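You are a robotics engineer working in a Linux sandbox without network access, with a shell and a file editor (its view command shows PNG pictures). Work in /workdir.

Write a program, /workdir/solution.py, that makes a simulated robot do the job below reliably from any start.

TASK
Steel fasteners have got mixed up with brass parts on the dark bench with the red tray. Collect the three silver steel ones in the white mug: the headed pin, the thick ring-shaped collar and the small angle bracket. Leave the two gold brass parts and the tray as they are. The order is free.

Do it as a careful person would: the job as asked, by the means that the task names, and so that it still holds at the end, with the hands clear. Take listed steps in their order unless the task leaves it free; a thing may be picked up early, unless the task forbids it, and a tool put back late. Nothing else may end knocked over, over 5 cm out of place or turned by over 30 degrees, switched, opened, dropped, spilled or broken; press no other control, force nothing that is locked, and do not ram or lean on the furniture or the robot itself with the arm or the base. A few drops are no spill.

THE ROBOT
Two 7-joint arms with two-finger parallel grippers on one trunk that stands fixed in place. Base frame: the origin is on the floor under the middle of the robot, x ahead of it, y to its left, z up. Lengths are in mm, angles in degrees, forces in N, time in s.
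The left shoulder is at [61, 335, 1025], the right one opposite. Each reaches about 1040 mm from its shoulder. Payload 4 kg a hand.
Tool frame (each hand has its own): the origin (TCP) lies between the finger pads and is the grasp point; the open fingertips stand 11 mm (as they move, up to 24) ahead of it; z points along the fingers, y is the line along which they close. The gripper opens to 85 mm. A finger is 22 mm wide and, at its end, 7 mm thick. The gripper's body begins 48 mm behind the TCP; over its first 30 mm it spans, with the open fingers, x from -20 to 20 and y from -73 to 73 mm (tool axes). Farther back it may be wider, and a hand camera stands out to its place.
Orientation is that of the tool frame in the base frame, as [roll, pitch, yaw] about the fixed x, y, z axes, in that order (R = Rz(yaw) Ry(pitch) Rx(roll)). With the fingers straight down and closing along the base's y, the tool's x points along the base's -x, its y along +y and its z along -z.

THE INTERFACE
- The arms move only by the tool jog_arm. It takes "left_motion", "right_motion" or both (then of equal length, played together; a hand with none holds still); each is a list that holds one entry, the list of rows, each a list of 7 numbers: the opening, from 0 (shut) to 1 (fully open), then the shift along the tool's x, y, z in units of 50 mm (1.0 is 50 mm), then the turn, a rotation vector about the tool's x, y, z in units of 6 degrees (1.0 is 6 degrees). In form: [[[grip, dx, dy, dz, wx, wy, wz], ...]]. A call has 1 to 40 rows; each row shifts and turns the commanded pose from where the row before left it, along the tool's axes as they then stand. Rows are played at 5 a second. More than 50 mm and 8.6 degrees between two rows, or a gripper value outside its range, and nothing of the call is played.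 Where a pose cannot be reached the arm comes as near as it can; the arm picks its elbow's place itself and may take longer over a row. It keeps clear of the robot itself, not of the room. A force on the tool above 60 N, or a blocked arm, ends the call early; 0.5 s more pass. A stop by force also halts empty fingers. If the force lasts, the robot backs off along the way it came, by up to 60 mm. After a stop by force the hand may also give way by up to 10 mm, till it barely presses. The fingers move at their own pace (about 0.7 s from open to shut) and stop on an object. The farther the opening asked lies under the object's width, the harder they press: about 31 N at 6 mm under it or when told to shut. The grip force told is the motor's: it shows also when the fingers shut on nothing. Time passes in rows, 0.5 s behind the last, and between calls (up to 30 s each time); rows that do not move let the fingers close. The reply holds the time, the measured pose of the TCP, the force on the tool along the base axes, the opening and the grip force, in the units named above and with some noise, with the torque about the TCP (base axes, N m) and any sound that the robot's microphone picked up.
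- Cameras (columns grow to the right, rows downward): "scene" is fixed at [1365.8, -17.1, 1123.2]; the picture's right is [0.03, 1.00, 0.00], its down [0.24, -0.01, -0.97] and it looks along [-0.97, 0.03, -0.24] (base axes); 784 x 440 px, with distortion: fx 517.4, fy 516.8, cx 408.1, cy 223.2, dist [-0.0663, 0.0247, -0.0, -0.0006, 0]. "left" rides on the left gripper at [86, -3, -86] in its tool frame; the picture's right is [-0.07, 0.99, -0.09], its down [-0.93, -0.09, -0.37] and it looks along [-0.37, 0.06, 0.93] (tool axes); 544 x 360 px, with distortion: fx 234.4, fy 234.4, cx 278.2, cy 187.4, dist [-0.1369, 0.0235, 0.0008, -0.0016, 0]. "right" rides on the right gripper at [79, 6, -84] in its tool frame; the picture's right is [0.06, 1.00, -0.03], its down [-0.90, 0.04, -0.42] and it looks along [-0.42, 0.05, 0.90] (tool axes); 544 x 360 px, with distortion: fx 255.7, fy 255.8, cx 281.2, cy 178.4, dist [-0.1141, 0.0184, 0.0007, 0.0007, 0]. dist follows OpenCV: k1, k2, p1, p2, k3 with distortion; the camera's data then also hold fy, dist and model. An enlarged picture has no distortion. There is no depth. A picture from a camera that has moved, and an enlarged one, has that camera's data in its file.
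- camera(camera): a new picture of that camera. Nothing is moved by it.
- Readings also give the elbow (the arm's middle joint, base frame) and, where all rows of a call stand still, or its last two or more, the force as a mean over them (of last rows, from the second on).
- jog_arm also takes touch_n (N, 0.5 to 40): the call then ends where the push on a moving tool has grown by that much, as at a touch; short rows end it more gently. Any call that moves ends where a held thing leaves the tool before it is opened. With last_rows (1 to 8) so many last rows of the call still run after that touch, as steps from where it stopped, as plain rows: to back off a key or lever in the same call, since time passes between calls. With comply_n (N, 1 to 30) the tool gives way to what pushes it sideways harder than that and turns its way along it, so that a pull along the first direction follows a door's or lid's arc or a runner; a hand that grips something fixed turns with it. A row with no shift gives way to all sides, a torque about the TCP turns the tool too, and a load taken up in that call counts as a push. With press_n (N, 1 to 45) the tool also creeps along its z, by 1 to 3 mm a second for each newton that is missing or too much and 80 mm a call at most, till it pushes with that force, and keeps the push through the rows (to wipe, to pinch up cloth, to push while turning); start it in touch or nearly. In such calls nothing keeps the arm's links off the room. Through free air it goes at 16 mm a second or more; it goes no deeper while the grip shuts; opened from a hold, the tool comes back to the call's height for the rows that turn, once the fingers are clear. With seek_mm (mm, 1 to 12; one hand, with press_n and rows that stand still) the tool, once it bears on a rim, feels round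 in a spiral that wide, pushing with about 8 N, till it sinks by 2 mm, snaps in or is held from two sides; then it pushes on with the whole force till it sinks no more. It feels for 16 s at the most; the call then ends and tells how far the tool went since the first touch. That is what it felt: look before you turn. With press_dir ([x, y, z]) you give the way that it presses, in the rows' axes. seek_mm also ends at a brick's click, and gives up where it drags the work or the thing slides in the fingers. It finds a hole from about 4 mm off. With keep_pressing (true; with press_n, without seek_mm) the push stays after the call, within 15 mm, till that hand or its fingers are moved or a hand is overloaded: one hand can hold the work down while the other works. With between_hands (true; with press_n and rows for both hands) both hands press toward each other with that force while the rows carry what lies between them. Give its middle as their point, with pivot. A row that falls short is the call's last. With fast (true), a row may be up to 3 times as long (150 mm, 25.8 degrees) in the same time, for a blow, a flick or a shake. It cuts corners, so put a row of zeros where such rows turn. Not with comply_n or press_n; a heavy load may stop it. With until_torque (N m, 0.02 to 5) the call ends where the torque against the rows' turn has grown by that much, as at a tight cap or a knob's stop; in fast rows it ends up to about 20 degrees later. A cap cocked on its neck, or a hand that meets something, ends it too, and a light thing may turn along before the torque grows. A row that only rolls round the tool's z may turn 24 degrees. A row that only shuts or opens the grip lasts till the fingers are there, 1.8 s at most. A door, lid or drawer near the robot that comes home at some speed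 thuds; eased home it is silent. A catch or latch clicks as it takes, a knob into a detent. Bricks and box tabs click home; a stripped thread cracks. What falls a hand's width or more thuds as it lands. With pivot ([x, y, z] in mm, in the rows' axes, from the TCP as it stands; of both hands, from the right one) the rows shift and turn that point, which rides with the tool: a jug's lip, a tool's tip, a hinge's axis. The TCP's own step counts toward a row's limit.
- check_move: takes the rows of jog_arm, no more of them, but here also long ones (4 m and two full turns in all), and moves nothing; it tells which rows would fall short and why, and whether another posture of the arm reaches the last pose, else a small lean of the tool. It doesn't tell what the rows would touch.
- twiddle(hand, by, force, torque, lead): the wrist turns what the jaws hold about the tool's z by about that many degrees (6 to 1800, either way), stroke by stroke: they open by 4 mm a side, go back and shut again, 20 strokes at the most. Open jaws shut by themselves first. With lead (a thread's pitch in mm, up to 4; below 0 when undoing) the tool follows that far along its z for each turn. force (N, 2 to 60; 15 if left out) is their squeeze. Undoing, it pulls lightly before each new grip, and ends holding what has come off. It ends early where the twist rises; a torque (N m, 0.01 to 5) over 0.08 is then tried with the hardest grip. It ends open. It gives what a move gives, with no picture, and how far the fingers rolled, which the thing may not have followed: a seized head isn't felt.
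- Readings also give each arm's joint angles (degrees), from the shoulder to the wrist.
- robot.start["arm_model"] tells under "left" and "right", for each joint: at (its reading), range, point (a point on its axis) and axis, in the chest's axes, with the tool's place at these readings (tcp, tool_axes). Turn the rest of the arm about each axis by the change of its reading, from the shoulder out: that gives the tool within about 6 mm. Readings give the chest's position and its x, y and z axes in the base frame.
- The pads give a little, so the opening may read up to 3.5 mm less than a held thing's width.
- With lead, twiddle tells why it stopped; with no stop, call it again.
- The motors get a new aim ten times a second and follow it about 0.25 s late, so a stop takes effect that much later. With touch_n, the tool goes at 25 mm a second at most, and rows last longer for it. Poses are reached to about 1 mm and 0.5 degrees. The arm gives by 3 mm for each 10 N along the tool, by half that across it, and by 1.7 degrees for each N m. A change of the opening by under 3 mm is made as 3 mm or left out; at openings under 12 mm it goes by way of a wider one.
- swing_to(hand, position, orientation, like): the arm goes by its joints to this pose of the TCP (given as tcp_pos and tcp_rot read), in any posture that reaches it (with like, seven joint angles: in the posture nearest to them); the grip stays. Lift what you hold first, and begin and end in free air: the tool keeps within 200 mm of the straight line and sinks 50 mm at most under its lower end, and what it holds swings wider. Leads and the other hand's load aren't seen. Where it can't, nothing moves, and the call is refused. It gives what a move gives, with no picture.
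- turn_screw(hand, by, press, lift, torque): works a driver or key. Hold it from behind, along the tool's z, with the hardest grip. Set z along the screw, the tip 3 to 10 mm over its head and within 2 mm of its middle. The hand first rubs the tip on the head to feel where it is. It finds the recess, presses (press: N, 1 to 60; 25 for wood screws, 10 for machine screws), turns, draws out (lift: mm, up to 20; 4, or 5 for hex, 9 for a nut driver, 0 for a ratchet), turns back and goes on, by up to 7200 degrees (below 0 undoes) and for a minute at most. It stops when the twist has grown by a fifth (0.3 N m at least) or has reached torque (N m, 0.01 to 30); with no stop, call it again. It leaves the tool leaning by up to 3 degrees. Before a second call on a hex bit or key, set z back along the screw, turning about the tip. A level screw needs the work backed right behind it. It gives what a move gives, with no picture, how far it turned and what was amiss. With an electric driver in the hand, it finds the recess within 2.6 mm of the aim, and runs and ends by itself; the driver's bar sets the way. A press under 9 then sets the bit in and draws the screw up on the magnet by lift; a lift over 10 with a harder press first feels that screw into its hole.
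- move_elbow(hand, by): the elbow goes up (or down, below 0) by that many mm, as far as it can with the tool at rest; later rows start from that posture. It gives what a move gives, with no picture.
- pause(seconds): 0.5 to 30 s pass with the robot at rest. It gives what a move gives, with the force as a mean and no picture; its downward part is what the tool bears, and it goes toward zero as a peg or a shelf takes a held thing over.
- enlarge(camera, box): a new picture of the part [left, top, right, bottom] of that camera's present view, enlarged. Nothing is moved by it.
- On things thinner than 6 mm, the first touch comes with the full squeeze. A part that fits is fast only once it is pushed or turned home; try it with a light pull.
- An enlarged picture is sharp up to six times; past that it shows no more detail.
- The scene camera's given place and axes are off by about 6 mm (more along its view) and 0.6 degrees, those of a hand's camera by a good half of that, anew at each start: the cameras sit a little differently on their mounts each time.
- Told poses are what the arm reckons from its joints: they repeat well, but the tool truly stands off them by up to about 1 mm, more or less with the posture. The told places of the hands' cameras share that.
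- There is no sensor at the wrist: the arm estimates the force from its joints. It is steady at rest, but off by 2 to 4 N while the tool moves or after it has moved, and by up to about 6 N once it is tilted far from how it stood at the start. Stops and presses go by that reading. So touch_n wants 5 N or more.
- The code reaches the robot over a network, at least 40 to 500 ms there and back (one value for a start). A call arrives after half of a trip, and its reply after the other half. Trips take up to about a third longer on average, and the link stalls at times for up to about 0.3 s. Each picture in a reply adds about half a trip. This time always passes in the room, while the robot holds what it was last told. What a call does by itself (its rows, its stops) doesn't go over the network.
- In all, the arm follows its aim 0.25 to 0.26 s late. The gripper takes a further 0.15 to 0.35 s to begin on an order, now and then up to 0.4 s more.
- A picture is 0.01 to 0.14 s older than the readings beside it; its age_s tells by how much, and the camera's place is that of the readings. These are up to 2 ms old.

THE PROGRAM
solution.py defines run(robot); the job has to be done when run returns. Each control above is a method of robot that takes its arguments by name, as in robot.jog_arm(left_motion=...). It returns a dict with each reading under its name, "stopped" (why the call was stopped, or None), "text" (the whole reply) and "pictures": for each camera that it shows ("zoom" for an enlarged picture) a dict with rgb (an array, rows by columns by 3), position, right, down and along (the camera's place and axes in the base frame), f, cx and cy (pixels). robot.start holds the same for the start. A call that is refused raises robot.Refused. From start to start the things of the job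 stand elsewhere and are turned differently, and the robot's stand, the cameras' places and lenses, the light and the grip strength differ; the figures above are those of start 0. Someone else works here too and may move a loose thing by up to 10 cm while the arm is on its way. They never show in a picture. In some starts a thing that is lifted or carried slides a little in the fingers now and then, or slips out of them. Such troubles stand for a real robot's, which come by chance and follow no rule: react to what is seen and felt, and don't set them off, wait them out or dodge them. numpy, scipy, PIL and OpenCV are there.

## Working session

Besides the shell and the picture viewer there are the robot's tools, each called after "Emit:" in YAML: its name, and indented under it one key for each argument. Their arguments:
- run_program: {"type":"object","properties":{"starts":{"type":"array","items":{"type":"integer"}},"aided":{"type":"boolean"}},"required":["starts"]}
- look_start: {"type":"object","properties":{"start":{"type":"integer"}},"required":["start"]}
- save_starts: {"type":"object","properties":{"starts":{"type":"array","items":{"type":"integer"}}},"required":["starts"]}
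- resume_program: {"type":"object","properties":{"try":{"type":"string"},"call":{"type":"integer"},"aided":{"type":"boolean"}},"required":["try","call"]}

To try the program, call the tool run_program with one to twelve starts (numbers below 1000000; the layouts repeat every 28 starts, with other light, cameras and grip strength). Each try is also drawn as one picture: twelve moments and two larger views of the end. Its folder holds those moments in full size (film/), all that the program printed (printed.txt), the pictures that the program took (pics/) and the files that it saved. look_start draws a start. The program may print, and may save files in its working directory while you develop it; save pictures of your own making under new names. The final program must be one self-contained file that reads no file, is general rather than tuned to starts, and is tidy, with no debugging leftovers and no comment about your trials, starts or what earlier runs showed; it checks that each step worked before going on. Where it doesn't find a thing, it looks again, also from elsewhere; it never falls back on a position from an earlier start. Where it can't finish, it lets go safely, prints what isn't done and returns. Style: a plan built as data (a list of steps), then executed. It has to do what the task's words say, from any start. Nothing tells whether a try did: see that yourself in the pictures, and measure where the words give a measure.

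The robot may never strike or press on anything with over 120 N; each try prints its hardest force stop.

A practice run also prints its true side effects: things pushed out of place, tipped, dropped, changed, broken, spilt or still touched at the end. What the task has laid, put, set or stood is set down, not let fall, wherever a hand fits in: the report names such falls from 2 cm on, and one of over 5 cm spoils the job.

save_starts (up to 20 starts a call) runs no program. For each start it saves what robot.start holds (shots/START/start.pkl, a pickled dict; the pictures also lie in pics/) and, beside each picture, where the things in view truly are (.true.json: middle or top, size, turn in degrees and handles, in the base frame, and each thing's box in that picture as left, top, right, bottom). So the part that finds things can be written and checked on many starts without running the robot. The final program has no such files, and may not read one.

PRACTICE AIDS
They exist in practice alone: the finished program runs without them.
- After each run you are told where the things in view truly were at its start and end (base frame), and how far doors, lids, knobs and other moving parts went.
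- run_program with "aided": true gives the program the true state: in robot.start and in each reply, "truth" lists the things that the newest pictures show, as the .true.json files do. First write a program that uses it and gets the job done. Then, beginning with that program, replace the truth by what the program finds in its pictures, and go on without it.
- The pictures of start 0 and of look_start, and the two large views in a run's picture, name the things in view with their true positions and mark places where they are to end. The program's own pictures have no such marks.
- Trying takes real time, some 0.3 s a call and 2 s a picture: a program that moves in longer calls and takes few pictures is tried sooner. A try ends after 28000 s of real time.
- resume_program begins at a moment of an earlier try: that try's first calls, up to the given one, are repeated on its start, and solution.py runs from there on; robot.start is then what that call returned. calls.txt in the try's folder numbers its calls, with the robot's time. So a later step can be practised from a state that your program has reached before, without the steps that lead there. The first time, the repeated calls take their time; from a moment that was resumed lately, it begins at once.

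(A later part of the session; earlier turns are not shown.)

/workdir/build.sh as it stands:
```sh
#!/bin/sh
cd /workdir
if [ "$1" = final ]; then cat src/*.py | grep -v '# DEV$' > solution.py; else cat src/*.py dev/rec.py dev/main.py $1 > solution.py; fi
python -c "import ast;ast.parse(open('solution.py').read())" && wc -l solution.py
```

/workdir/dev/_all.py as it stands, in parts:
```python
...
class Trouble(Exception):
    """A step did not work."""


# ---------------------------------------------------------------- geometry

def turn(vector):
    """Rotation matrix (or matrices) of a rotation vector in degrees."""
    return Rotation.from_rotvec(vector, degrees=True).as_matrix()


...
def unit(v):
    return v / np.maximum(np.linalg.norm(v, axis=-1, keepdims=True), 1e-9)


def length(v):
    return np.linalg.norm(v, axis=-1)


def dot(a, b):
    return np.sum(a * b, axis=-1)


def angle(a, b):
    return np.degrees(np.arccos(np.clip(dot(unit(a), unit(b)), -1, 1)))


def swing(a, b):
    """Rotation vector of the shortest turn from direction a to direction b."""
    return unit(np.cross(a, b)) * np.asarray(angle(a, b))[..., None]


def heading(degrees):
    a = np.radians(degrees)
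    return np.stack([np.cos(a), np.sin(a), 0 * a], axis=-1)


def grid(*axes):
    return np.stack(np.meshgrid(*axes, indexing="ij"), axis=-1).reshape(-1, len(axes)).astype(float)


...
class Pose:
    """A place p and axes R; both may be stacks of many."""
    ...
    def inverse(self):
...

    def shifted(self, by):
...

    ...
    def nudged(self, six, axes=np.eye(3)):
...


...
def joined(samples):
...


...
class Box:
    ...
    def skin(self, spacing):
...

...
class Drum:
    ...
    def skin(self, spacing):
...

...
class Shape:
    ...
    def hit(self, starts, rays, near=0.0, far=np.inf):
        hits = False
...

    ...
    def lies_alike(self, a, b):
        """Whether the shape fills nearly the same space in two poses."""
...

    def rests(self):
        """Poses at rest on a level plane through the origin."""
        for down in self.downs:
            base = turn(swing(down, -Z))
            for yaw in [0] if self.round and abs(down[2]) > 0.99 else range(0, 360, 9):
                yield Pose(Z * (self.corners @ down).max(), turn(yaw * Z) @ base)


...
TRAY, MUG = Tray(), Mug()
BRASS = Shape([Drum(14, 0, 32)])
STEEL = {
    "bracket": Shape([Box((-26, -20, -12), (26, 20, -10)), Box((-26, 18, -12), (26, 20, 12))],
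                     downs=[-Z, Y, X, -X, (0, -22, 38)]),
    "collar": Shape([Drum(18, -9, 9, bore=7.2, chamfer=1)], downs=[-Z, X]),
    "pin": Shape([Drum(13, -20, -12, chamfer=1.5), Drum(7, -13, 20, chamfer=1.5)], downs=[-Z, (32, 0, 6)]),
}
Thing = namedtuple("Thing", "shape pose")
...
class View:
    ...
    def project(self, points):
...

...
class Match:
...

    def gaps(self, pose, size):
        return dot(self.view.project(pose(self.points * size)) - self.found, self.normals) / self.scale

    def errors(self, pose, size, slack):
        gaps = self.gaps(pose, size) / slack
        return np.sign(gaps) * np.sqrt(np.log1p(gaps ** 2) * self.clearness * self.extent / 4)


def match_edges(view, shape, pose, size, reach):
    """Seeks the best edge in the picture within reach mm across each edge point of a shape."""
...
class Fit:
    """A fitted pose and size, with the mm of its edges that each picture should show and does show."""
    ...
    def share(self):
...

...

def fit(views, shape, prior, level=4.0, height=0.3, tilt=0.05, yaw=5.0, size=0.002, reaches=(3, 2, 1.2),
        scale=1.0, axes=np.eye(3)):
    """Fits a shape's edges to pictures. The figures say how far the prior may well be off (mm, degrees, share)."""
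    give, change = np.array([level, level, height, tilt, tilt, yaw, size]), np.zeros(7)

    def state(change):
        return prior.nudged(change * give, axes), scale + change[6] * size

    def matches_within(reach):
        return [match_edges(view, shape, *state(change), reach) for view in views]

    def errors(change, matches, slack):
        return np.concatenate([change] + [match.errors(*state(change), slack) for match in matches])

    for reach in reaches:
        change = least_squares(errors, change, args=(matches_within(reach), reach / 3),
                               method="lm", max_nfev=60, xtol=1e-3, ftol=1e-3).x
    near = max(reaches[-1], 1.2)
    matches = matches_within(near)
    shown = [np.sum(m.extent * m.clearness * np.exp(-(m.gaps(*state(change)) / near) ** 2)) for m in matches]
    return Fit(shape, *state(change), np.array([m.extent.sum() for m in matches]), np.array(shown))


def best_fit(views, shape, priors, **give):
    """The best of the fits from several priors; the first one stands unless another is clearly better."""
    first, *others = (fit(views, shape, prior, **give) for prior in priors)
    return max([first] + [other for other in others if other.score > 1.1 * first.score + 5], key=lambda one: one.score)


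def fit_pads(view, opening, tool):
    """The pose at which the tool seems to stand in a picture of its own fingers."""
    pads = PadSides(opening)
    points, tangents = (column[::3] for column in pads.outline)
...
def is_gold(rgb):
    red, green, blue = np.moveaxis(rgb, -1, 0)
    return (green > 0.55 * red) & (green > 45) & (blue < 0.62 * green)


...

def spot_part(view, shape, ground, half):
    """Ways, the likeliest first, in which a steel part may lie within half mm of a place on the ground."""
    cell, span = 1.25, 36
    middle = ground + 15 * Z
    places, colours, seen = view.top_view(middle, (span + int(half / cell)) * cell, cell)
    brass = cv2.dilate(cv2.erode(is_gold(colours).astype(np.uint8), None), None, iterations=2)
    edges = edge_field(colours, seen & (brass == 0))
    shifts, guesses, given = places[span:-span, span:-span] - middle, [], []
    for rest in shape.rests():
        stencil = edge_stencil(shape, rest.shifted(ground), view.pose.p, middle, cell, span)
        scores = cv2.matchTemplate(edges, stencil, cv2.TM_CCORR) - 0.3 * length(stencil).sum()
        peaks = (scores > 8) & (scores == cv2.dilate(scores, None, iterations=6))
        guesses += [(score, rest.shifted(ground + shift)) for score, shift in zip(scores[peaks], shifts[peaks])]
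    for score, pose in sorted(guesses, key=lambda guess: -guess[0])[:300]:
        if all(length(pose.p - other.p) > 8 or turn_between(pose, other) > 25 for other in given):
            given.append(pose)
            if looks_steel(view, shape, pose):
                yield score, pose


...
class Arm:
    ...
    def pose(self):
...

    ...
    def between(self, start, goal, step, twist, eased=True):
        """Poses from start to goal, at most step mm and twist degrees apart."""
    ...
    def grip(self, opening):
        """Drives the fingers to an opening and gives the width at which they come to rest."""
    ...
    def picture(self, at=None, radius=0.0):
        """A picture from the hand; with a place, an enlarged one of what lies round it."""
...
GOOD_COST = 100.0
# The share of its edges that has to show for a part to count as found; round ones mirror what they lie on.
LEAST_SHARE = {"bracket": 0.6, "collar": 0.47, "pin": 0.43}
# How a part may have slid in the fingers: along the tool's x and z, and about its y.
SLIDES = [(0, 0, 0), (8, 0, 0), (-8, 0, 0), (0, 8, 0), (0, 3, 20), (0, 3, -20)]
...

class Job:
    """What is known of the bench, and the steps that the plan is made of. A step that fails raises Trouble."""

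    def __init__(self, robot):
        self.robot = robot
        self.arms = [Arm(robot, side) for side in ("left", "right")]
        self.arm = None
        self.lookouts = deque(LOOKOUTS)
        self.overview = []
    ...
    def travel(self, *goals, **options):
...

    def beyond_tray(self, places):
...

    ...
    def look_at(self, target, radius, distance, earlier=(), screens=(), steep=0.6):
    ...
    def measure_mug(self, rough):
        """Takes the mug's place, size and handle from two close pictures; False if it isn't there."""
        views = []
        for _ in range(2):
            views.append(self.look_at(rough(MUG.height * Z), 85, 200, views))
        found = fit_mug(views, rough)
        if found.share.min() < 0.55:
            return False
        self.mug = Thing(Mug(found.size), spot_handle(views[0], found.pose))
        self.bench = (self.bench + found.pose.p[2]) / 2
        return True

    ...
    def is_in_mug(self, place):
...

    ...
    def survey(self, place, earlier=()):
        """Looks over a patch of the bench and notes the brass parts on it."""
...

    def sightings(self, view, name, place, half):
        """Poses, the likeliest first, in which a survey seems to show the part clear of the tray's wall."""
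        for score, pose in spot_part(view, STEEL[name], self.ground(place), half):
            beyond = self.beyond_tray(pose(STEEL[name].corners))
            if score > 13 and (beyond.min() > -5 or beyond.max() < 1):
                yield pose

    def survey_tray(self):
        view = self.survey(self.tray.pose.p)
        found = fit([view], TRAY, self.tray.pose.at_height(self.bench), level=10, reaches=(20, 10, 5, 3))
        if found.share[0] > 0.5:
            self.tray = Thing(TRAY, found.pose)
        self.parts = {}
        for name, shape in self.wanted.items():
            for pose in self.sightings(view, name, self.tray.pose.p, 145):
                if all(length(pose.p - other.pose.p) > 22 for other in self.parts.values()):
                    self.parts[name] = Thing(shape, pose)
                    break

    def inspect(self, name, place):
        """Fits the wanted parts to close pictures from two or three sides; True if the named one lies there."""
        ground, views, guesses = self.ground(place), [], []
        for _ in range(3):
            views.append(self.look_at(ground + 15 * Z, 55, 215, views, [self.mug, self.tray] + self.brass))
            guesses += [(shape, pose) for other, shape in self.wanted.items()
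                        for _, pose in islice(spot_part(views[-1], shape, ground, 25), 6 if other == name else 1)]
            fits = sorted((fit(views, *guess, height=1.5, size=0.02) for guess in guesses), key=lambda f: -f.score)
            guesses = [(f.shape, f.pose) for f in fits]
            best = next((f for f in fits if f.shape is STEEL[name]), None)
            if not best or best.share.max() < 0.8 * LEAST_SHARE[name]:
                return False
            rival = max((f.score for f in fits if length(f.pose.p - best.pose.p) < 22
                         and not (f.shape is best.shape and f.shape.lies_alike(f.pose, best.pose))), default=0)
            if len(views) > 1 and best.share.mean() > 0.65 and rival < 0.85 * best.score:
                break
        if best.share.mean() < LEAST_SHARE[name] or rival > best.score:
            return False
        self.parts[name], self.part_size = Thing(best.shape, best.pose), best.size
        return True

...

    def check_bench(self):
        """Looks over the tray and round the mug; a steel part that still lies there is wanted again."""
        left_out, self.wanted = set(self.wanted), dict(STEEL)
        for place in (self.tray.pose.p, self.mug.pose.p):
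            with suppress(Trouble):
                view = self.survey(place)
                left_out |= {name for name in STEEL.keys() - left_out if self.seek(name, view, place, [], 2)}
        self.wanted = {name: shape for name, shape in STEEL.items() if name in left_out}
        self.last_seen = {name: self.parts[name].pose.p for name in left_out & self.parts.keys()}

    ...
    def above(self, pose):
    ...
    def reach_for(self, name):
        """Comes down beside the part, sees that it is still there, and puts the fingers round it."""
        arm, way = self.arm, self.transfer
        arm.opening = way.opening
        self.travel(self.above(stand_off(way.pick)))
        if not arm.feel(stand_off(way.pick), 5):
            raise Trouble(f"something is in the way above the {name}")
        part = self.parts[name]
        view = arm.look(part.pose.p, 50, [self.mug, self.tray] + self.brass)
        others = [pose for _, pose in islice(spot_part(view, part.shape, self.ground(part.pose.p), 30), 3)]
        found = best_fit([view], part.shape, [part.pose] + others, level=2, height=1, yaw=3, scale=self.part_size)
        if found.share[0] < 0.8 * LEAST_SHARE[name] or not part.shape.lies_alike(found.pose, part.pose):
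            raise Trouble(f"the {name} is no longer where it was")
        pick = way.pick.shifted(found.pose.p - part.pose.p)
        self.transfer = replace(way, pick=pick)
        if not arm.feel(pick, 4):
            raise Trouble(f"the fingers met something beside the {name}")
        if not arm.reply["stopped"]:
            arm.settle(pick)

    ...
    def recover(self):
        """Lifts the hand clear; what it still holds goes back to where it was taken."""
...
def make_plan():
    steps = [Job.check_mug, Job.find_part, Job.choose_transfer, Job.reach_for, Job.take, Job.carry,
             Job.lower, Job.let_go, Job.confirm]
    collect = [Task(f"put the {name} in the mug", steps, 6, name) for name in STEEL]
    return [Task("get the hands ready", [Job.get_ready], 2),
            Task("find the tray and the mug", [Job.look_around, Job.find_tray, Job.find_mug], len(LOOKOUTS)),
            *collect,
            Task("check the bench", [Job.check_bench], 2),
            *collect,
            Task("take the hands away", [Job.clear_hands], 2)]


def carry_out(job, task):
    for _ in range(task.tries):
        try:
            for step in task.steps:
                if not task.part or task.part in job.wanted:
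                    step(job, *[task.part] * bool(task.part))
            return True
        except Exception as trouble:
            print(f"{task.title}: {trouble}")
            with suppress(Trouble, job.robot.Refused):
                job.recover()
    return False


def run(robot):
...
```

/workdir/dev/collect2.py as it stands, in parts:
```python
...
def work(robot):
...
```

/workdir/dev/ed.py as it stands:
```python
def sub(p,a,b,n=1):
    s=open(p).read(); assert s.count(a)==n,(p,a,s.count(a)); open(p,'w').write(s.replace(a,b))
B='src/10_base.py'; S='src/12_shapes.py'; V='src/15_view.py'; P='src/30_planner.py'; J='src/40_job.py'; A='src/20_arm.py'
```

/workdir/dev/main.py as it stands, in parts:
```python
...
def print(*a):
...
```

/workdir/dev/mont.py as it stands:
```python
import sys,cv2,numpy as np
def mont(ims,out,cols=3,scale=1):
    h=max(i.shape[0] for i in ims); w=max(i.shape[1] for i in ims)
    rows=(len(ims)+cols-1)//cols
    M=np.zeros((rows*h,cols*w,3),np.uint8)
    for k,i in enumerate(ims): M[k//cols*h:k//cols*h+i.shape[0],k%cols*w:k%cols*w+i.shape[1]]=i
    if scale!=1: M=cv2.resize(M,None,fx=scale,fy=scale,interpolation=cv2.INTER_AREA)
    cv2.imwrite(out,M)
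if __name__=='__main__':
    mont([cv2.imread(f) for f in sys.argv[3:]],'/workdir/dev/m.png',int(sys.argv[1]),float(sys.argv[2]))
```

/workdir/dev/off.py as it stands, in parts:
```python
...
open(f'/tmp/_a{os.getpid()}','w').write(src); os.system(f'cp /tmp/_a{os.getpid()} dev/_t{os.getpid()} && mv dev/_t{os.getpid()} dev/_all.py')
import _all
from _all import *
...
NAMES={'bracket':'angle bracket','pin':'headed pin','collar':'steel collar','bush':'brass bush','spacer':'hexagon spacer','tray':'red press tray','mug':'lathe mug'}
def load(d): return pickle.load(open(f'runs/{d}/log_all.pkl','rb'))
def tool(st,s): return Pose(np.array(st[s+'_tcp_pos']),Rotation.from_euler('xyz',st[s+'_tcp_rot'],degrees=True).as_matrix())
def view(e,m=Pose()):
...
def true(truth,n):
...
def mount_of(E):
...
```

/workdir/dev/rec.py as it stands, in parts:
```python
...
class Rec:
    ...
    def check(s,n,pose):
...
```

```bash
cd /workdir && grep -h PADS runs/016_start34/full.txt; cat > dev/t21.py <<'E'
from off import *
for run in sys.argv[1:]:
    L=load(run); M={}
    for e in L[1:]:
        if 'calibrate' in e['tag']: M[e['cam']]=mount_of([e])[0]
    k=0
    for i,e in enumerate(L[1:],1):
        if 'inspect' not in e['tag']: continue
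        v=view(e,M[e['cam']])
        for n in STEEL:
            t=[t for t in e['truth'] if t['name']==NAMES[n]]
            if not t or t[0]['tilt']: continue
            p=true(e['truth'],n)
            if length(v.project(p.p)-v.size/2)>80: continue
            f=max((fit([v],STEEL[n],p.shifted(d),height=.1) for d in grid([-2,0,2],[-2,0,2],[0])),key=lambda f:f.score)
            d=(f.pose.p-p.p); ray=unit(p.p-v.pose.p); d=d-ray*dot(d,ray)
            print(run,i,n,f.share,'cam-frame err',d@v.pose.R,'at',v.pose.inverse()(p.p).round(), tool(e['state'],e['cam']).inverse()(p.p).round(),e['pic'].get('age_s')); k+=1
        if k>11: break
e=next(e for e in load('016_start34')[1:] if 'survey' in e['tag']); v=view(e); p=true(e['truth'],'pin')
for a,b in((.55,.62),(.66,.68),(.7,.66),(9,0)):
    _all.is_gold=lambda c:(c[...,1]>a*c[...,0])&(c[...,1]>45)&(c[...,2]<b*c[...,1])
    print(a,b,[round(s) for s,q in islice(spot_part(v,STEEL['pin'],p.p-20*Z,15),2)])
E
Q=1 python dev/t21.py 016_start34 016_start33
```

```text
PADS left [0.93] [-1.75  3.56 -1.56]
PADS right [0.93] [ -3.1   -1.27 -10.79]
016_start34 17 bracket [0.94] cam-frame err [-2.03 -0.83 -0.18] at [  0. -56. 261.] [ 13.   2. 165.] 0.021
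016_start34 18 bracket [0.89] cam-frame err [-0.2  -1.72 -0.3 ] at [ 98. -56. 259.] [ 21.  98. 166.] 0.038
016_start34 19 bracket [0.71] cam-frame err [-1.28  1.02 -0.26] at [-103.  -59.  274.] [  -1. -102.  176.] 0.022
016_start34 23 bracket [0.94] cam-frame err [-1.62 -0.74 -0.16] at [  0. -57. 261.] [ 14.   1. 166.] 0.034
016_start34 24 bracket [0.89] cam-frame err [ 0.05 -1.22 -0.28] at [ 98. -56. 259.] [ 21.  99. 166.] 0.021
016_start34 25 bracket [0.72] cam-frame err [-1.22  1.07 -0.23] at [-103.  -60.  273.] [   1. -102.  175.] 0.031
016_start34 44 collar [0.95] cam-frame err [-1.89 -0.36 -0.11] at [ -4. -60. 263.] [ 14.  -3. 169.] 0.039
016_start34 97 collar [0.96] cam-frame err [-1.8  -0.85 -0.1 ] at [ 11. -55. 264.] [ 10.  12. 168.] 0.036
016_start34 133 collar [0.88] cam-frame err [-1.88 -1.08 -0.07] at [ 21. -55. 264.] [ 12.  23. 169.] 0.024
016_start34 176 collar [0.88] cam-frame err [-1.54 -0.91 -0.06] at [ 22. -54. 265.] [ 11.  23. 168.] 0.05
016_start34 177 collar [0.96] cam-frame err [-1.8  -0.58 -0.16] at [ -4. -60. 264.] [ 14.  -3. 170.] 0.021
016_start34 204 collar [0.95] cam-frame err [-1.76 -0.67 -0.13] at [  3. -58. 263.] [ 13.   4. 168.] 0.045
016_start33 21 bracket [0.92] cam-frame err [0.36 1.03 0.26] at [  4. -60. 236.] [ 34. -21. 165.] 0.024
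016_start33 22 bracket [0.77] cam-frame err [0.22 1.56 0.5 ] at [-90. -59. 226.] [  32. -113.  148.] 0.042
016_start33 26 bracket [0.93] cam-frame err [-0.68  0.85  0.25] at [  4. -64. 233.] [ 38. -21. 165.] 0.016
016_start33 27 bracket [0.85] cam-frame err [-0.58  1.1   0.07] at [-89. -62. 226.] [  35. -113.  149.] 0.041
016_start33 33 collar [0.98] cam-frame err [-0.72  0.77  0.21] at [  2. -62. 237.] [ 35. -23. 167.] 0.028
016_start33 34 collar [0.81] cam-frame err [-0.44  1.38  0.2 ] at [-91. -62. 229.] [  34. -114.  151.] 0.031
016_start33 38 pin [0.95] cam-frame err [0.03 0.12 0.03] at [  1. -60. 227.] [ 38. -23. 158.] 0.045
016_start33 47 pin [0.96] cam-frame err [-0.2   0.28  0.07] at [  2. -58. 228.] [ 35. -23. 157.] 0.039
016_start33 48 pin [0.78] cam-frame err [-0.43  0.79  0.02] at [-91. -56. 219.] [  31. -114.  140.] 0.046Traceback (most recent call last):
  File "/workdir/dev/t21.py", line 21, in <module>
    _all.is_gold=lambda c:(c[...,1]>a*c[...,0])&(c[...,1]>45)&(c[...,2]<b*c[...,1])
    ^^^^
NameError: name '_all' is not defined. Did you mean: 'all'?
```

```bash
cd /workdir && PYTHONPATH=dev python - <<'E'
from ed import *
sub(V,'''    def gaps(self, pose, size):
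        return dot(self.view.project(pose(self.points * size)) - self.found, self.normals) / self.scale

    def errors(self, pose, size, slack):
        gaps = self.gaps(pose, size) / slack
        return np.sign(gaps) * np.sqrt(np.log1p(gaps ** 2) * self.clearness * self.extent / 4)
''','''    def gaps(self, pose, size):
        return dot(self.view.project(pose(self.points * size)) - self.found, self.normals) / self.scale
''')
s=open(V).read()
a=s.index("def fit(views"); b=s.index("def best_fit")
s=s[:a]+'''def fit(views, shape, prior, level=4.0, height=0.3, tilt=0.05, yaw=5.0, size=0.002, reaches=(3, 2, 1.2),
        scale=1.0, axes=np.eye(3)):
    """Fits a shape's edges to pictures. The figures say how far the prior may well be off (mm, degrees, share).
    Of several pictures, each may be shifted a little against the others."""
    give, change = np.array([level, level, height, tilt, tilt, yaw]), np.zeros(7 + 2 * len(views))
    discord = DISCORD * (len(views) > 1)

    def state(change):
        return prior.nudged(change[:6] * give, axes), scale + change[6] * size

    def matches_within(reach):
        return [match_edges(view, shape, *state(change), reach) for view in views]

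    def gaps(change, matches):
        pose, shifts = state(change), discord * change[7:].reshape(-1, 2)
        return [(m.gaps(*pose) + m.normals @ shift, m.clearness * m.extent) for m, shift in zip(matches, shifts)]

    def errors(change, matches, slack):
        gap, weight = joined(gaps(change, matches))
        return np.r_[change, np.sign(gap) * np.sqrt(np.log1p((gap / slack) ** 2) * weight / 4)]

    for reach in reaches:
        change = least_squares(errors, change, args=(matches_within(reach), reach / 3),
                               method="lm", max_nfev=8 * len(change), xtol=1e-3, ftol=1e-3).x
    near = max(reaches[-1], 1.2)
    matches = matches_within(near)
    shown = [np.sum(weight * np.exp(-(gap / near) ** 2)) for gap, weight in gaps(change, matches)]
    return Fit(shape, *state(change), np.array([m.extent.sum() for m in matches]), np.array(shown))


DISCORD = 0.5
'''+s[b:]
open(V,'w').write(s)
E
sed -i 's/^import _all$/import _all; ALL=_all/' dev/off.py
cat > dev/t22.py <<'E'
from off import *
import re
def groups(run):
    L=load(run); M={}
    for e in L[1:]:
        if 'calibrate' in e['tag']: M[e['cam']]=mount_of([e])[0]
    E=[e for e in L[1:] if 'inspect' in e['tag']]; N=re.findall(r'INSPECT (\w+) (\d)',open(f'runs/{run}/full.txt').read()); G=[]
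    tray=next(true(e['truth'],'tray') for e in L[1:] if true(e['truth'],'tray'))
    for e,(n,k) in zip(E,N):
        if k=='1': G.append((n,[],e))
        v=view(e,M[e['cam']]); v.screens+=[(TRAY,tray)]+[(BRASS,Pose(np.r_[b.p[:2],tray.p[2]+4])) for b in (true(e['truth'],'bush'),true(e['truth'],'spacer')) if b]
        G[-1][1].append(v)
    for n,vs,e in G:
        v=vs[0]; ray=v.pose.R@np.r_[(v.size/2-v.centre)/v.focal,1]; g=v.pose.p+ray*(tray.p[2]+17-v.pose.p[2])/ray[2]
        g[2]=tray.p[2]+4*np.all(abs(tray.inverse()(g)[:2])<[130,90]); yield n,vs,g,true(e['truth'],n)
if __name__=='__main__':
  for run in sys.argv[1:]:
    seen=[]
    for n,vs,g,t in groups(run):
        if any(m==n and length(g-h)<8 for m,h in seen) or (len(vs)<2): continue
        seen.append((n,g)); out=[]
        G=[p for w in vs for _,p in islice(spot_part(w,STEEL[n],g,25),4)]
        if not G: continue
        for d in (0,.3,.6):
            ALL.DISCORD=d
            F=sorted((fit(vs,STEEL[n],p,height=1.5,size=.02) for p in G),key=lambda f:-f.score); f=F[0]
            riv=max([x.score for x in F if not x.shape.lies_alike(x.pose,f.pose)],default=0)
            ok=t and length((t.p-g)[:2])<30
            out.append('%.2f r%.2f e%s'%(f.share.mean(),riv/max(f.score,1),'%.1f'%length(f.pose.p-t.p) if ok else '--'))
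        print(run[-2:],n.ljust(8),'T' if ok else 'F',len(vs),round(angle(f.pose.R[:,2],Z)),' | '.join(out),flush=True)
E
(Q=1 timeout 550 python dev/t22.py 016_start34 016_start28 015_start39 015_start41 > /tmp/a.txt & sleep 1; Q=1 timeout 550 python dev/t22.py 016_start35 016_start29 016_start33 013_start13 016_start32 > /tmp/b.txt; wait); cat /tmp/a.txt /tmp/b.txt | sort -k3,3 -k2,2 -k6,6n | cut -c1-130
```

```text
35 pin      F 3 101 0.22 r-20.68 e-- | 0.22 r-20.82 e-- | 0.23 r-20.62 e--
35 pin      F 2 101 0.29 r-6.19 e-- | 0.30 r-6.21 e-- | 0.29 r-6.23 e--
13 pin      T 2 101 0.57 r0.06 e1.3 | 0.57 r0.07 e1.2 | 0.56 r0.09 e1.1
39 pin      T 3 101 0.57 r0.00 e2.3 | 0.57 r0.00 e2.3 | 0.57 r0.00 e2.3
13 pin      T 3 101 0.58 r0.17 e1.2 | 0.59 r0.16 e1.1 | 0.59 r0.19 e1.0
13 pin      T 2 101 0.59 r-0.18 e1.5 | 0.62 r-0.17 e1.5 | 0.62 r-0.16 e1.5
39 pin      T 3 101 0.59 r0.00 e1.4 | 0.60 r0.00 e1.4 | 0.60 r0.00 e1.4
41 pin      T 2 101 0.59 r0.18 e2.2 | 0.60 r0.19 e1.8 | 0.59 r0.17 e1.4
34 pin      T 2 0 0.66 r0.07 e2.7 | 0.78 r0.06 e2.3 | 0.78 r0.06 e2.2
29 pin      T 2 101 0.67 r0.33 e1.2 | 0.68 r0.33 e1.1 | 0.66 r0.34 e0.9
35 pin      T 2 101 0.67 r0.23 e3.7 | 0.68 r0.22 e2.8 | 0.65 r0.24 e1.8
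33 pin      T 2 101 0.68 r0.22 e1.2 | 0.69 r0.22 e1.2 | 0.68 r0.22 e0.9
34 pin      T 2 0 0.68 r-0.00 e2.3 | 0.81 r0.01 e2.0 | 0.81 r0.01 e1.9
34 pin      T 2 0 0.69 r0.00 e2.3 | 0.78 r0.00 e2.7 | 0.77 r0.00 e2.7
34 pin      T 2 0 0.72 r0.02 e2.6 | 0.82 r0.02 e2.3 | 0.82 r0.00 e2.2
34 pin      T 2 0 0.73 r0.04 e3.5 | 0.83 r0.02 e3.2 | 0.83 r0.03 e3.1
33 pin      T 2 0 0.82 r0.07 e2.3 | 0.82 r0.08 e1.8 | 0.87 r0.07 e0.4
35 pin      T 2 0 0.82 r0.00 e0.8 | 0.85 r0.00 e0.7 | 0.85 r0.00 e0.6
41 pin      T 2 0 0.82 r0.00 e0.3 | 0.83 r0.00 e0.3 | 0.83 r0.00 e0.3
13 pin      T 2 0 0.84 r0.08 e1.5 | 0.89 r0.07 e1.2 | 0.89 r0.07 e1.1
28 pin      T 2 0 0.87 r0.06 e1.1 | 0.87 r0.06 e0.9 | 0.87 r0.07 e0.6
28 pin      T 2 0 0.88 r-0.11 e1.7 | 0.88 r-0.09 e1.4 | 0.87 r-0.10 e1.1
29 pin      T 2 0 0.89 r0.05 e0.9 | 0.89 r0.04 e0.9 | 0.89 r0.03 e0.9
39 pin      T 2 0 0.89 r0.00 e0.5 | 0.89 r0.00 e0.4 | 0.89 r0.00 e0.4
13 collar   F 3 90 0.30 r0.00 e-- | 0.30 r0.00 e-- | 0.30 r0.00 e--
34 collar   T 2 0 0.67 r-0.07 e2.6 | 0.92 r-0.05 e2.4 | 0.91 r-0.05 e2.2
34 collar   T 2 0 0.78 r-0.05 e1.7 | 0.86 r-0.06 e1.8 | 0.86 r-0.04 e1.8
41 collar   T 2 0 0.82 r-0.08 e0.6 | 0.82 r-0.08 e0.6 | 0.82 r-0.08 e0.6
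41 collar   T 2 0 0.83 r-0.07 e0.3 | 0.83 r-0.06 e0.3 | 0.83 r-0.06 e0.3
29 collar   T 2 0 0.84 r0.10 e0.8 | 0.85 r0.10 e0.7 | 0.85 r0.10 e0.6
35 collar   T 2 0 0.87 r0.02 e0.4 | 0.88 r0.03 e0.3 | 0.88 r0.01 e0.2
28 collar   T 2 0 0.88 r0.13 e1.4 | 0.88 r0.12 e1.3 | 0.88 r0.11 e1.2
33 collar   T 2 0 0.88 r-0.03 e1.4 | 0.90 r-0.02 e1.3 | 0.90 r-0.02 e1.3
35 collar   T 2 0 0.88 r-0.03 e1.3 | 0.89 r-0.04 e1.1 | 0.89 r-0.05 e0.7
29 collar   T 2 0 0.91 r0.06 e1.2 | 0.91 r0.06 e1.1 | 0.91 r0.06 e1.0
13 collar   T 2 0 0.92 r-0.00 e1.1 | 0.93 r0.00 e1.0 | 0.93 r0.00 e1.0
28 collar   T 2 0 0.92 r0.02 e1.1 | 0.92 r0.02 e1.0 | 0.92 r-0.01 e0.9
39 collar   T 2 0 0.92 r0.05 e0.6 | 0.92 r0.04 e0.5 | 0.92 r0.04 e0.3
33 collar   T 2 0 0.93 r-0.01 e1.1 | 0.93 r0.00 e1.1 | 0.93 r-0.01 e1.0
39 collar   T 2 0 0.94 r0.09 e1.1 | 0.94 r0.09 e1.1 | 0.94 r0.08 e1.1
34 bracket  F 3 90 0.19 r-46.24 e-- | 0.21 r-46.39 e-- | 0.20 r-46.46 e--
35 bracket  F 2 90 0.22 r-9.94 e-- | 0.22 r-9.86 e-- | 0.22 r-10.23 e--
13 bracket  F 3 0 0.23 r-19.97 e-- | 0.24 r-19.94 e-- | 0.24 r-19.96 e--
39 bracket  F 2 90 0.25 r-22.34 e-- | 0.25 r-21.69 e-- | 0.25 r-22.36 e--
41 bracket  F 3 90 0.25 r-23.67 e-- | 0.25 r-23.48 e-- | 0.25 r-24.54 e--
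41 bracket  F 3 90 0.27 r-17.93 e-- | 0.31 r-2.81 e-- | 0.31 r-2.81 e--
34 bracket  F 3 0 0.28 r-2.77 e-- | 0.31 r-0.44 e-- | 0.31 r-0.23 e--
39 bracket  F 3 90 0.28 r-10.55 e-- | 0.29 r-9.94 e-- | 0.28 r-6.46 e--
39 bracket  F 3 90 0.30 r-0.25 e-- | 0.29 r0.58 e-- | 0.30 r-4.09 e--
33 bracket  F 3 90 0.31 r0.86 e-- | 0.31 r0.84 e-- | 0.31 r0.73 e--
35 bracket  F 3 90 0.31 r-2.10 e-- | 0.31 r-2.20 e-- | 0.31 r-1.48 e--
39 bracket  F 3 0 0.33 r0.08 e-- | 0.34 r0.70 e-- | 0.34 r0.73 e--
13 bracket  F 3 90 0.34 r-16.94 e-- | 0.35 r-17.08 e-- | 0.34 r-20.69 e--
39 bracket  F 3 90 0.34 r0.97 e-- | 0.34 r0.99 e-- | 0.34 r0.97 e--
34 bracket  F 3 90 0.35 r0.21 e-- | 0.36 r0.19 e-- | 0.36 r0.20 e--
41 bracket  F 3 0 0.38 r-0.28 e-- | 0.38 r-0.22 e-- | 0.38 r-0.21 e--
35 bracket  F 3 90 0.39 r0.00 e-- | 0.39 r0.00 e-- | 0.40 r0.00 e--
35 bracket  F 3 90 0.39 r0.44 e-- | 0.40 r0.61 e-- | 0.39 r0.65 e--
39 bracket  F 3 90 0.40 r0.61 e-- | 0.41 r0.60 e-- | 0.41 r0.57 e--
35 bracket  F 3 90 0.49 r0.55 e-- | 0.50 r0.57 e-- | 0.51 r0.53 e--
35 bracket  T 3 90 0.35 r0.96 e23.7 | 0.35 r0.03 e18.1 | 0.40 r-0.05 e18.4
35 bracket  T 3 90 0.43 r0.50 e14.4 | 0.42 r0.55 e14.2 | 0.42 r0.54 e13.9
34 bracket  T 3 0 0.62 r0.86 e2.3 | 0.73 r0.69 e1.6 | 0.74 r0.70 e1.6
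34 bracket  T 3 0 0.67 r0.69 e2.3 | 0.78 r0.62 e1.4 | 0.77 r0.63 e1.3
41 bracket  T 2 0 0.67 r0.49 e0.4 | 0.68 r0.48 e0.3 | 0.68 r0.48 e0.2
35 bracket  T 2 0 0.83 r0.64 e0.9 | 0.83 r0.64 e0.8 | 0.83 r0.62 e0.7
28 bracket  T 2 0 0.84 r0.42 e0.5 | 0.85 r0.44 e0.5 | 0.85 r0.43 e0.5
33 bracket  T 2 0 0.84 r0.51 e1.5 | 0.84 r0.52 e1.4 | 0.84 r0.51 e1.4
41 bracket  T 2 0 0.84 r0.34 e0.4 | 0.84 r0.36 e0.2 | 0.84 r0.36 e0.1
29 bracket  T 2 0 0.85 r0.60 e1.3 | 0.83 r0.64 e0.9 | 0.83 r0.62 e0.7
28 bracket  T 2 0 0.86 r0.46 e1.3 | 0.86 r0.45 e1.2 | 0.85 r0.46 e1.2
29 bracket  T 2 0 0.86 r0.52 e1.5 | 0.86 r0.53 e1.3 | 0.85 r0.55 e1.2
39 bracket  T 2 0 0.86 r0.50 e1.2 | 0.86 r0.54 e0.9 | 0.85 r0.53 e0.9
13 bracket  T 2 0 0.87 r0.38 e1.1 | 0.87 r0.38 e1.1 | 0.87 r0.38 e1.1
35 bracket  T 2 0 0.87 r0.40 e0.8 | 0.88 r0.41 e0.8 | 0.88 r0.39 e0.7
39 bracket  T 2 0 0.87 r0.48 e1.0 | 0.87 r0.54 e1.0 | 0.87 r0.55 e0.9
33 bracket  T 2 0 0.90 r0.61 e1.2 | 0.90 r0.61 e1.2 | 0.90 r0.60 e1.2
35 bracket  T 2 0 0.90 r0.43 e1.6 | 0.90 r0.42 e1.4 | 0.90 r0.42 e1.0
28 bracket  T 2 0 0.92 r0.74 e1.4 | 0.92 r0.74 e1.2 | 0.92 r0.75 e0.9
41 bracket  T 2 0 0.92 r0.71 e0.6 | 0.92 r0.73 e0.6 | 0.92 r0.73 e0.6
29 bracket  T 2 90 0.93 r0.50 e0.8 | 0.93 r0.51 e0.8 | 0.93 r0.51 e0.8
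29 bracket  T 2 90 0.94 r0.54 e0.2 | 0.94 r0.61 e0.2 | 0.94 r0.61 e0.2bash:  4584 Killed                     Q=1 timeout 550 python dev/t22.py 016_start35 016_start29 016_start33 013_start13 016_start32 > /tmp/b.txt
```

```bash
cd /workdir && PYTHONPATH=dev python - <<'E'
from ed import *
sub(V,"discord = DISCORD * (len(views) > 1)","discord = 0.5 * (len(views) > 1)")
sub(V,"DISCORD = 0.5\n","")
sub(V,"(green > 0.55 * red) & (green > 45) & (blue < 0.62 * green)","(green > 0.66 * red) & (green > 45) & (blue < 0.67 * green)")
sub(S,'''    def rests(self):
        """Poses at rest on a level plane through the origin."""
        for down in self.downs:
            base = turn(swing(down, -Z))
            for yaw in [0] if self.round and abs(down[2]) > 0.99 else range(0, 360, 9):
''','''    def rests(self, askew):
        """Poses at rest on a level plane through the origin; askew: at any tilt, as when leaning on something."""
        sides = Box((-2, -2, -2), (2, 2, 2)).skin(1)
        if self.round:
            sides = np.roll(heading(np.arange(0, 181, 18)), -1, axis=1)
        for down in unit(sides) if askew else self.downs:
            base = turn(swing(down + 1e-6 * X, -Z))
            for yaw in [0] if self.round and abs(down[2]) > 0.99 else range(0, 360, 12 if askew else 9):
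''')
sub(V,"def spot_part(view, shape, ground, half):","def spot_part(view, shape, ground, half, askew=False):")
sub(V,"shape.rests()","shape.rests(askew)")
s=open(V).read()
s+='''

def overlaps(view, thing, other):
    """Whether two things cover each other in a picture."""
    points = (other.pose.inverse() @ thing.pose)(thing.shape.skin)
    return other.shape.hit(points, other.pose.inverse()(view.pose.p) - points, near=-np.inf).mean() > 0.15
'''
open(V,'w').write(s)
sub(J,"if all(length(pose.p - other.pose.p) > 22 for other in self.parts.values()):","if not any(overlaps(view, Thing(shape, pose), other) for other in self.parts.values()):")
sub(J,"self.bench = (self.bench + found.pose.p[2]) / 2","self.bench = found.pose.p[2]")
sub(J,'''# The share of its edges that has to show for a part to count as found; round ones mirror what they lie on.
LEAST_SHARE = {"bracket": 0.6, "collar": 0.47, "pin": 0.43}
''','')
sub(J,'''class Job:''','''def least_share(shape, pose):
    """The share of its edges that a part has to show; a round one on its side mirrors what it lies on."""
    return 0.43 if shape.round and abs(pose.R[2, 2]) < 0.3 else 0.58


class Job:''')
sub(J,"0.8 * LEAST_SHARE[name] or not","0.8 * least_share(*part) or not")
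s=open(J).read()
a=s.index("    def sightings(self"); b=s.index("    def survey_tray")
s=s[:a]+'''    def sightings(self, view, name, place, half, askew=False):
        """Poses, the likeliest first, in which a survey seems to show the part: clear of the tray's wall, unless askew."""
        for score, pose in spot_part(view, STEEL[name], self.ground(place), half):
            beyond = self.beyond_tray(pose(STEEL[name].corners))
            if score > 13 and (askew or beyond.min() > -5 or beyond.max() < 1):
                print("GUESS", name, round(score), pose.p, askew)  # DEV
                yield pose

'''+s[b:]
a=s.index("    def inspect(self"); b=s.index("    def check_bench")
s=s[:a]+'''    def inspect(self, name, place, askew=False):
        """Fits the wanted parts to close pictures from two or three sides; True if the named one lies there."""
        ground, views, guesses = self.ground(place), [], []
        give = dict(height=8, tilt=10, yaw=8, reaches=(5, 3, 2, 1.2)) if askew else dict(height=1.2, size=0.02)
        for _ in range(3):
            view = self.look_at(ground + 15 * Z, 75 if askew else 55, 215, views, [self.mug, self.tray] + self.brass)
            views.append(view)
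            sight = (view.pose.p - ground) / (view.pose.p - ground)[2]
            guesses += [(shape, pose.shifted(rise * sight)) for other, shape in self.wanted.items()
                        for _, pose in islice(spot_part(view, shape, ground, 30, askew), 6 if other == name else 1)
                        for rise in ((0, 14, 28) if askew else (0,))]
            fits = sorted((fit(views, *guess, **give) for guess in guesses), key=lambda f: -f.score)
            guesses = [(f.shape, f.pose) for f in fits[:20]]
            best = next((f for f in fits if f.shape is STEEL[name]), None)
            print("INSPECT", name, len(views), best and (round(best.score), best.share, round(best.size, 3)), askew)  # DEV
            if not best or best.share.max() < 0.75 * least_share(best.shape, best.pose):
                return False
            rival = max((f.score for f in fits if length(f.pose.p - best.pose.p) < 22
                         and not (f.shape is best.shape and f.shape.lies_alike(f.pose, best.pose))), default=0)
            print("   rival", round(rival))  # DEV
            if len(views) > 1 + askew and best.share.mean() > 0.65 and rival < 0.85 * best.score:
                break
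        if best.share.mean() < least_share(best.shape, best.pose) + 0.05 * askew or rival > best.score:
            return False
        self.parts[name], self.part_size = Thing(best.shape, best.pose), best.size
        self.robot.check(name, best.pose)  # DEV
        return True

    def seek(self, name, view, place, refuted, most, askew=False):
        """Inspects the spots in a survey that look most like the part; True if it lies at one of them."""
        for pose in islice(self.sightings(view, name, place, 170, askew), most):
            if all(length(pose.p - other) > 20 for other in refuted):
                refuted.append(pose.p)
                with suppress(Trouble):
                    if self.inspect(name, pose.p, askew):
                        return True
        return False

    def find_part(self, name):
        """Looks in the tray, then where the part was seen last, then from other sides and all round."""
        self.survey_tray()
        if name in self.parts and self.inspect(name, self.parts.pop(name).pose.p):
            return
        middle = (self.tray.pose.p + self.mug.pose.p) / 2
        last = self.last_seen.get(name, middle)
        near = [(place, []) for place in (last, self.tray.pose.p, self.mug.pose.p)]
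        around = [] if self.is_in_mug(last) else [(middle + 210 * way, []) for way in heading(np.arange(30, 360, 60))]
        refuted = {False: [], True: []}
        for places, askew in ((near, False), (near, True), (around, False)):
            for place, views in places:
                with suppress(Trouble):
                    views.append(self.survey(place, views))
                    if self.seek(name, views[-1], place, refuted[askew], 4, askew):
                        return
        if not self.is_in_mug(last):
            raise DeadEnd(f"the {name} is nowhere in sight")
        del self.wanted[name]

'''+s[b:]
open(J,'w').write(s)
sub(B,'''    """A step did not work."""
''','''    """A step did not work."""


class DeadEnd(Trouble):
    """Trying again at once would not help."""
''')
sub(J,'''                job.recover()
    return False''','''                job.recover()
            if isinstance(trouble, DeadEnd):
                break
    return False''')
sub(J,"steps, 6, name)","steps, 8, name)")
E
cat > dev/scramble.py <<'E'

# dev harness: lets each part fall once, near the tray's wall or anywhere on its way
_carry=Job.carry; _done=set(); _rng=None
def carry(self,name):
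    global _rng
    if _rng is None: _rng=np.random.default_rng(int(abs(self.robot.start['pictures']['left']['f'])*1000))
    if name in _done or not self.transfer.into_mug: return _carry(self,name)
    _done.add(name); arm=self.arm
    stops=arm.between(arm.pose,self.above(self.transfer.drop),4,2,eased=False); at=lambda s:s(arm.load.pose.p)
    far=[s for s in stops if length((at(s)-self.mug.pose.p)[:2])>85 and all(length((at(s)-b.pose.p)[:2])>50 for b in self.brass)]
    wall=[s for s in far if 4<abs(self.beyond_tray(at(s))+2)<16]
    far=wall or far
    g=far[_rng.integers(len(far))].nudged(np.r_[0,0,0,_rng.normal(0,4,2),_rng.normal(0,10)])
    self.travel(g); print('SCR drop',name,g.p.round())
    arm.grip(60); self.last_seen[name]=arm.pose(arm.load.pose.p); arm.load=None
    raise Trouble('test drop')
Job.carry=carry
E
./build.sh dev/scramble.py
```

```text
1595 solution.py
```

Emit:
run_program:
  starts: [36,37,38,40,42,43]
  aided: true

```text
start 36: the simulator could not run this start; take another

start 37: the program ran to its end; ended at 902 s after 464 calls; force stops 0; side effects: none; picture: runs/018_start37/film.png
truly, at the start (base frame, mm): steel collar middle [537.0, 110.0, 768.0], turned -94.0 degrees; lathe mug top [584.0, -174.0, 762.0], turned -1.0 degrees; headed pin middle [471.0, 35.0, 779.0], turned -94.0 degrees; angle bracket middle [525.0, -49.0, 771.0], turned -94.0 degrees; brass bush middle [462.0, 116.0, 771.0], turned -94.0 degrees; mug middle [602.0, -174.0, 802.0], turned -1.0 degrees; hexagon spacer middle [450.0, -49.0, 774.0], turned -94.0 degrees; red press tray middle [501.0, 33.0, 770.0], turned -94.0 degrees
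truly, at the end (base frame, mm): steel collar middle [589.0, -173.0, 771.0], turned 104.0 degrees; lathe mug top [584.0, -174.0, 762.0], turned -1.0 degrees; headed pin middle [574.0, -180.0, 787.0], turned -76.0 degrees; angle bracket middle [559.0, -65.0, 771.0], turned -95.0 degrees
put the bracket in the mug: it slipped out of the fingers
SCR drop bracket [560. -89. 907.]
put the bracket in the mug: test drop
put the bracket in the mug: no way to take the bracket
put the bracket in the mug: no way to take the bracket
put the bracket in the mug: no way to take the bracket
put the bracket in the mug: no way to take the bracket
put the bracket in the mug: no way to take the bracket
put the bracket in the mug: no way to take the bracket
SCR drop collar [566. -73. 898.]
put the collar in the mug: test drop
SCR drop pin [530. -84. 915.]
put the pin in the mug: test drop
put the bracket in the mug: no way to take the bracket
put the bracket in the mug: no way to take the bracket
put the bracket in the mug: no way to take the bracket
put the bracket in the mug: no way to take the bracket
put the bracket in the mug: no way to take the bracket
put the bracket in the mug: no way to take the bracket
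put the bracket in the mug: no way to take the bracket
put the bracket in the mug: no way to take the bracket
Not done: the bracket is not in the mug
DEV elbow out 378 low 1260 pics 113

start 38: the program ran to its end; ended at 511 s after 278 calls; force stops 0; side effects: none; picture: runs/018_start38/film.png
truly, at the start (base frame, mm): steel collar middle [399.0, 171.0, 767.0], turned -83.0 degrees; lathe mug top [541.0, -219.0, 761.0], turned 54.0 degrees; headed pin middle [348.0, 84.0, 778.0], turned -83.0 degrees; angle bracket middle [417.0, 12.0, 770.0], turned -83.0 degrees; brass bush middle [324.0, 162.0, 770.0], turned -83.0 degrees; red press tray middle [378.0, 88.0, 769.0], turned -83.0 degrees; hexagon spacer middle [343.0, -2.0, 773.0], turned -83.0 degrees; mug middle [552.0, -204.0, 801.0], turned 54.0 degrees
truly, at the end (base frame, mm): steel collar middle [527.0, -225.0, 780.0], turned -152.0 degrees; lathe mug top [541.0, -219.0, 761.0], turned 54.0 degrees; headed pin middle [538.0, -201.0, 772.0], turned -84.0 degrees; angle bracket middle [542.0, -219.0, 773.0], turned -110.0 degrees; chip screen middle [-45.0, -555.0, 704.0], turned 180.0 degrees
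SCR drop bracket [454. -21. 903.]
put the bracket in the mug: test drop
SCR drop collar [465. -14. 896.]
put the collar in the mug: test drop
put the collar in the mug: the collar is no longer where it was
SCR drop pin [425. -42. 914.]
put the pin in the mug: test drop
DEV elbow out 370 low 1257 pics 64

start 40: the program ran to its end; ended at 773 s after 363 calls; force stops 0; side effects: none; picture: runs/018_start40/film.png
truly, at the start (base frame, mm): steel collar middle [432.0, 239.0, 772.0], turned -85.0 degrees; lathe mug top [477.0, -171.0, 766.0], turned -157.0 degrees; headed pin middle [379.0, 154.0, 783.0], turned -85.0 degrees; angle bracket middle [446.0, 79.0, 775.0], turned -85.0 degrees; mug middle [460.0, -178.0, 807.0], turned -157.0 degrees; brass bush middle [357.0, 232.0, 775.0], turned -85.0 degrees; red press tray middle [409.0, 156.0, 774.0], turned -85.0 degrees; hexagon spacer middle [372.0, 68.0, 778.0], turned -85.0 degrees
truly, at the end (base frame, mm): steel collar middle [472.0, -159.0, 783.0], turned 101.0 degrees; lathe mug top [478.0, -171.0, 766.0], turned -157.0 degrees; headed pin middle [484.0, -175.0, 807.0], turned -64.0 degrees; angle bracket middle [477.0, -171.0, 791.0], turned -71.0 degrees; centre lathe two spindle lever middle [110.0, -839.0, 1106.0], turned to -0.0 degrees (shut 0.0, open 50.0)
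truly, parts that move: centre lathe two spindle lever turns from 0 (shut) to 50 (open) degrees: -0 at the start, -0 to -0 on the way, -0 at the end
SCR drop bracket [469.  26. 910.]
put the bracket in the mug: test drop
put the collar in the mug: it slipped out of the fingers
put the collar in the mug: it slipped out of the fingers
SCR drop collar [458.  38. 901.]
put the collar in the mug: test drop
put the pin in the mug: the pin is no longer where it was
SCR drop pin [436.  20. 919.]
put the pin in the mug: test drop
put the pin in the mug: it slipped out of the fingers
DEV elbow out 384 low 1185 pics 80

start 42: the program ran to its end; ended at 707 s after 351 calls; force stops 0; side effects: none; picture: runs/018_start42/film.png
truly, at the start (base frame, mm): steel collar middle [742.0, -200.0, 772.0], turned 92.0 degrees; lathe mug top [793.0, 233.0, 766.0], turned -179.0 degrees; headed pin middle [800.0, -118.0, 783.0], turned 92.0 degrees; angle bracket middle [737.0, -40.0, 775.0], turned 92.0 degrees; piercing punch middle [388.0, -170.0, 878.0], turned -116.0 degrees; piercing punch middle [412.0, 169.0, 878.0], turned -71.0 degrees; piercing punch middle [326.0, -265.0, 878.0], turned 134.0 degrees; piercing punch middle [387.0, 65.0, 878.0], turned 73.0 degrees; piercing punch middle [406.0, 287.0, 878.0], turned 38.0 degrees; piercing punch middle [336.0, -53.0, 878.0], turned 79.0 degrees; piercing punch middle [305.0, 37.0, 878.0], turned 15.0 degrees; piercing punch middle [295.0, 392.0, 878.0], turned 113.0 degrees
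truly, at the end (base frame, mm): steel collar middle [778.0, 237.0, 782.0], turned -33.0 degrees; lathe mug top [792.0, 236.0, 766.0], turned -180.0 degrees; headed pin middle [807.0, 235.0, 809.0], turned 122.0 degrees; angle bracket middle [792.0, 236.0, 790.0], turned -15.0 degrees; piercing punch middle [285.0, 486.0, 878.0], turned 14.0 degrees; piercing punch middle [295.0, 392.0, 878.0], turned 113.0 degrees; piercing punch middle [326.0, -265.0, 878.0], turned 134.0 degrees; piercing punch middle [406.0, 287.0, 878.0], turned 38.0 degrees; piercing punch middle [388.0, -170.0, 878.0], turned -116.0 degrees; piercing punch middle [412.0, 169.0, 878.0], turned -71.0 degrees
SCR drop bracket [728.  25. 907.]
put the bracket in the mug: test drop
put the bracket in the mug: the bracket is no longer where it was
put the bracket in the mug: the bracket was set down to be taken anew
SCR drop collar [762.   6. 902.]
put the collar in the mug: test drop
put the collar in the mug: it slipped out of the fingers
put the collar in the mug: it slipped out of the fingers
SCR drop pin [793.  26. 916.]
put the pin in the mug: test drop
DEV elbow out 391 low 1145 pics 75

start 43: the simulator could not run this start; take another
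```

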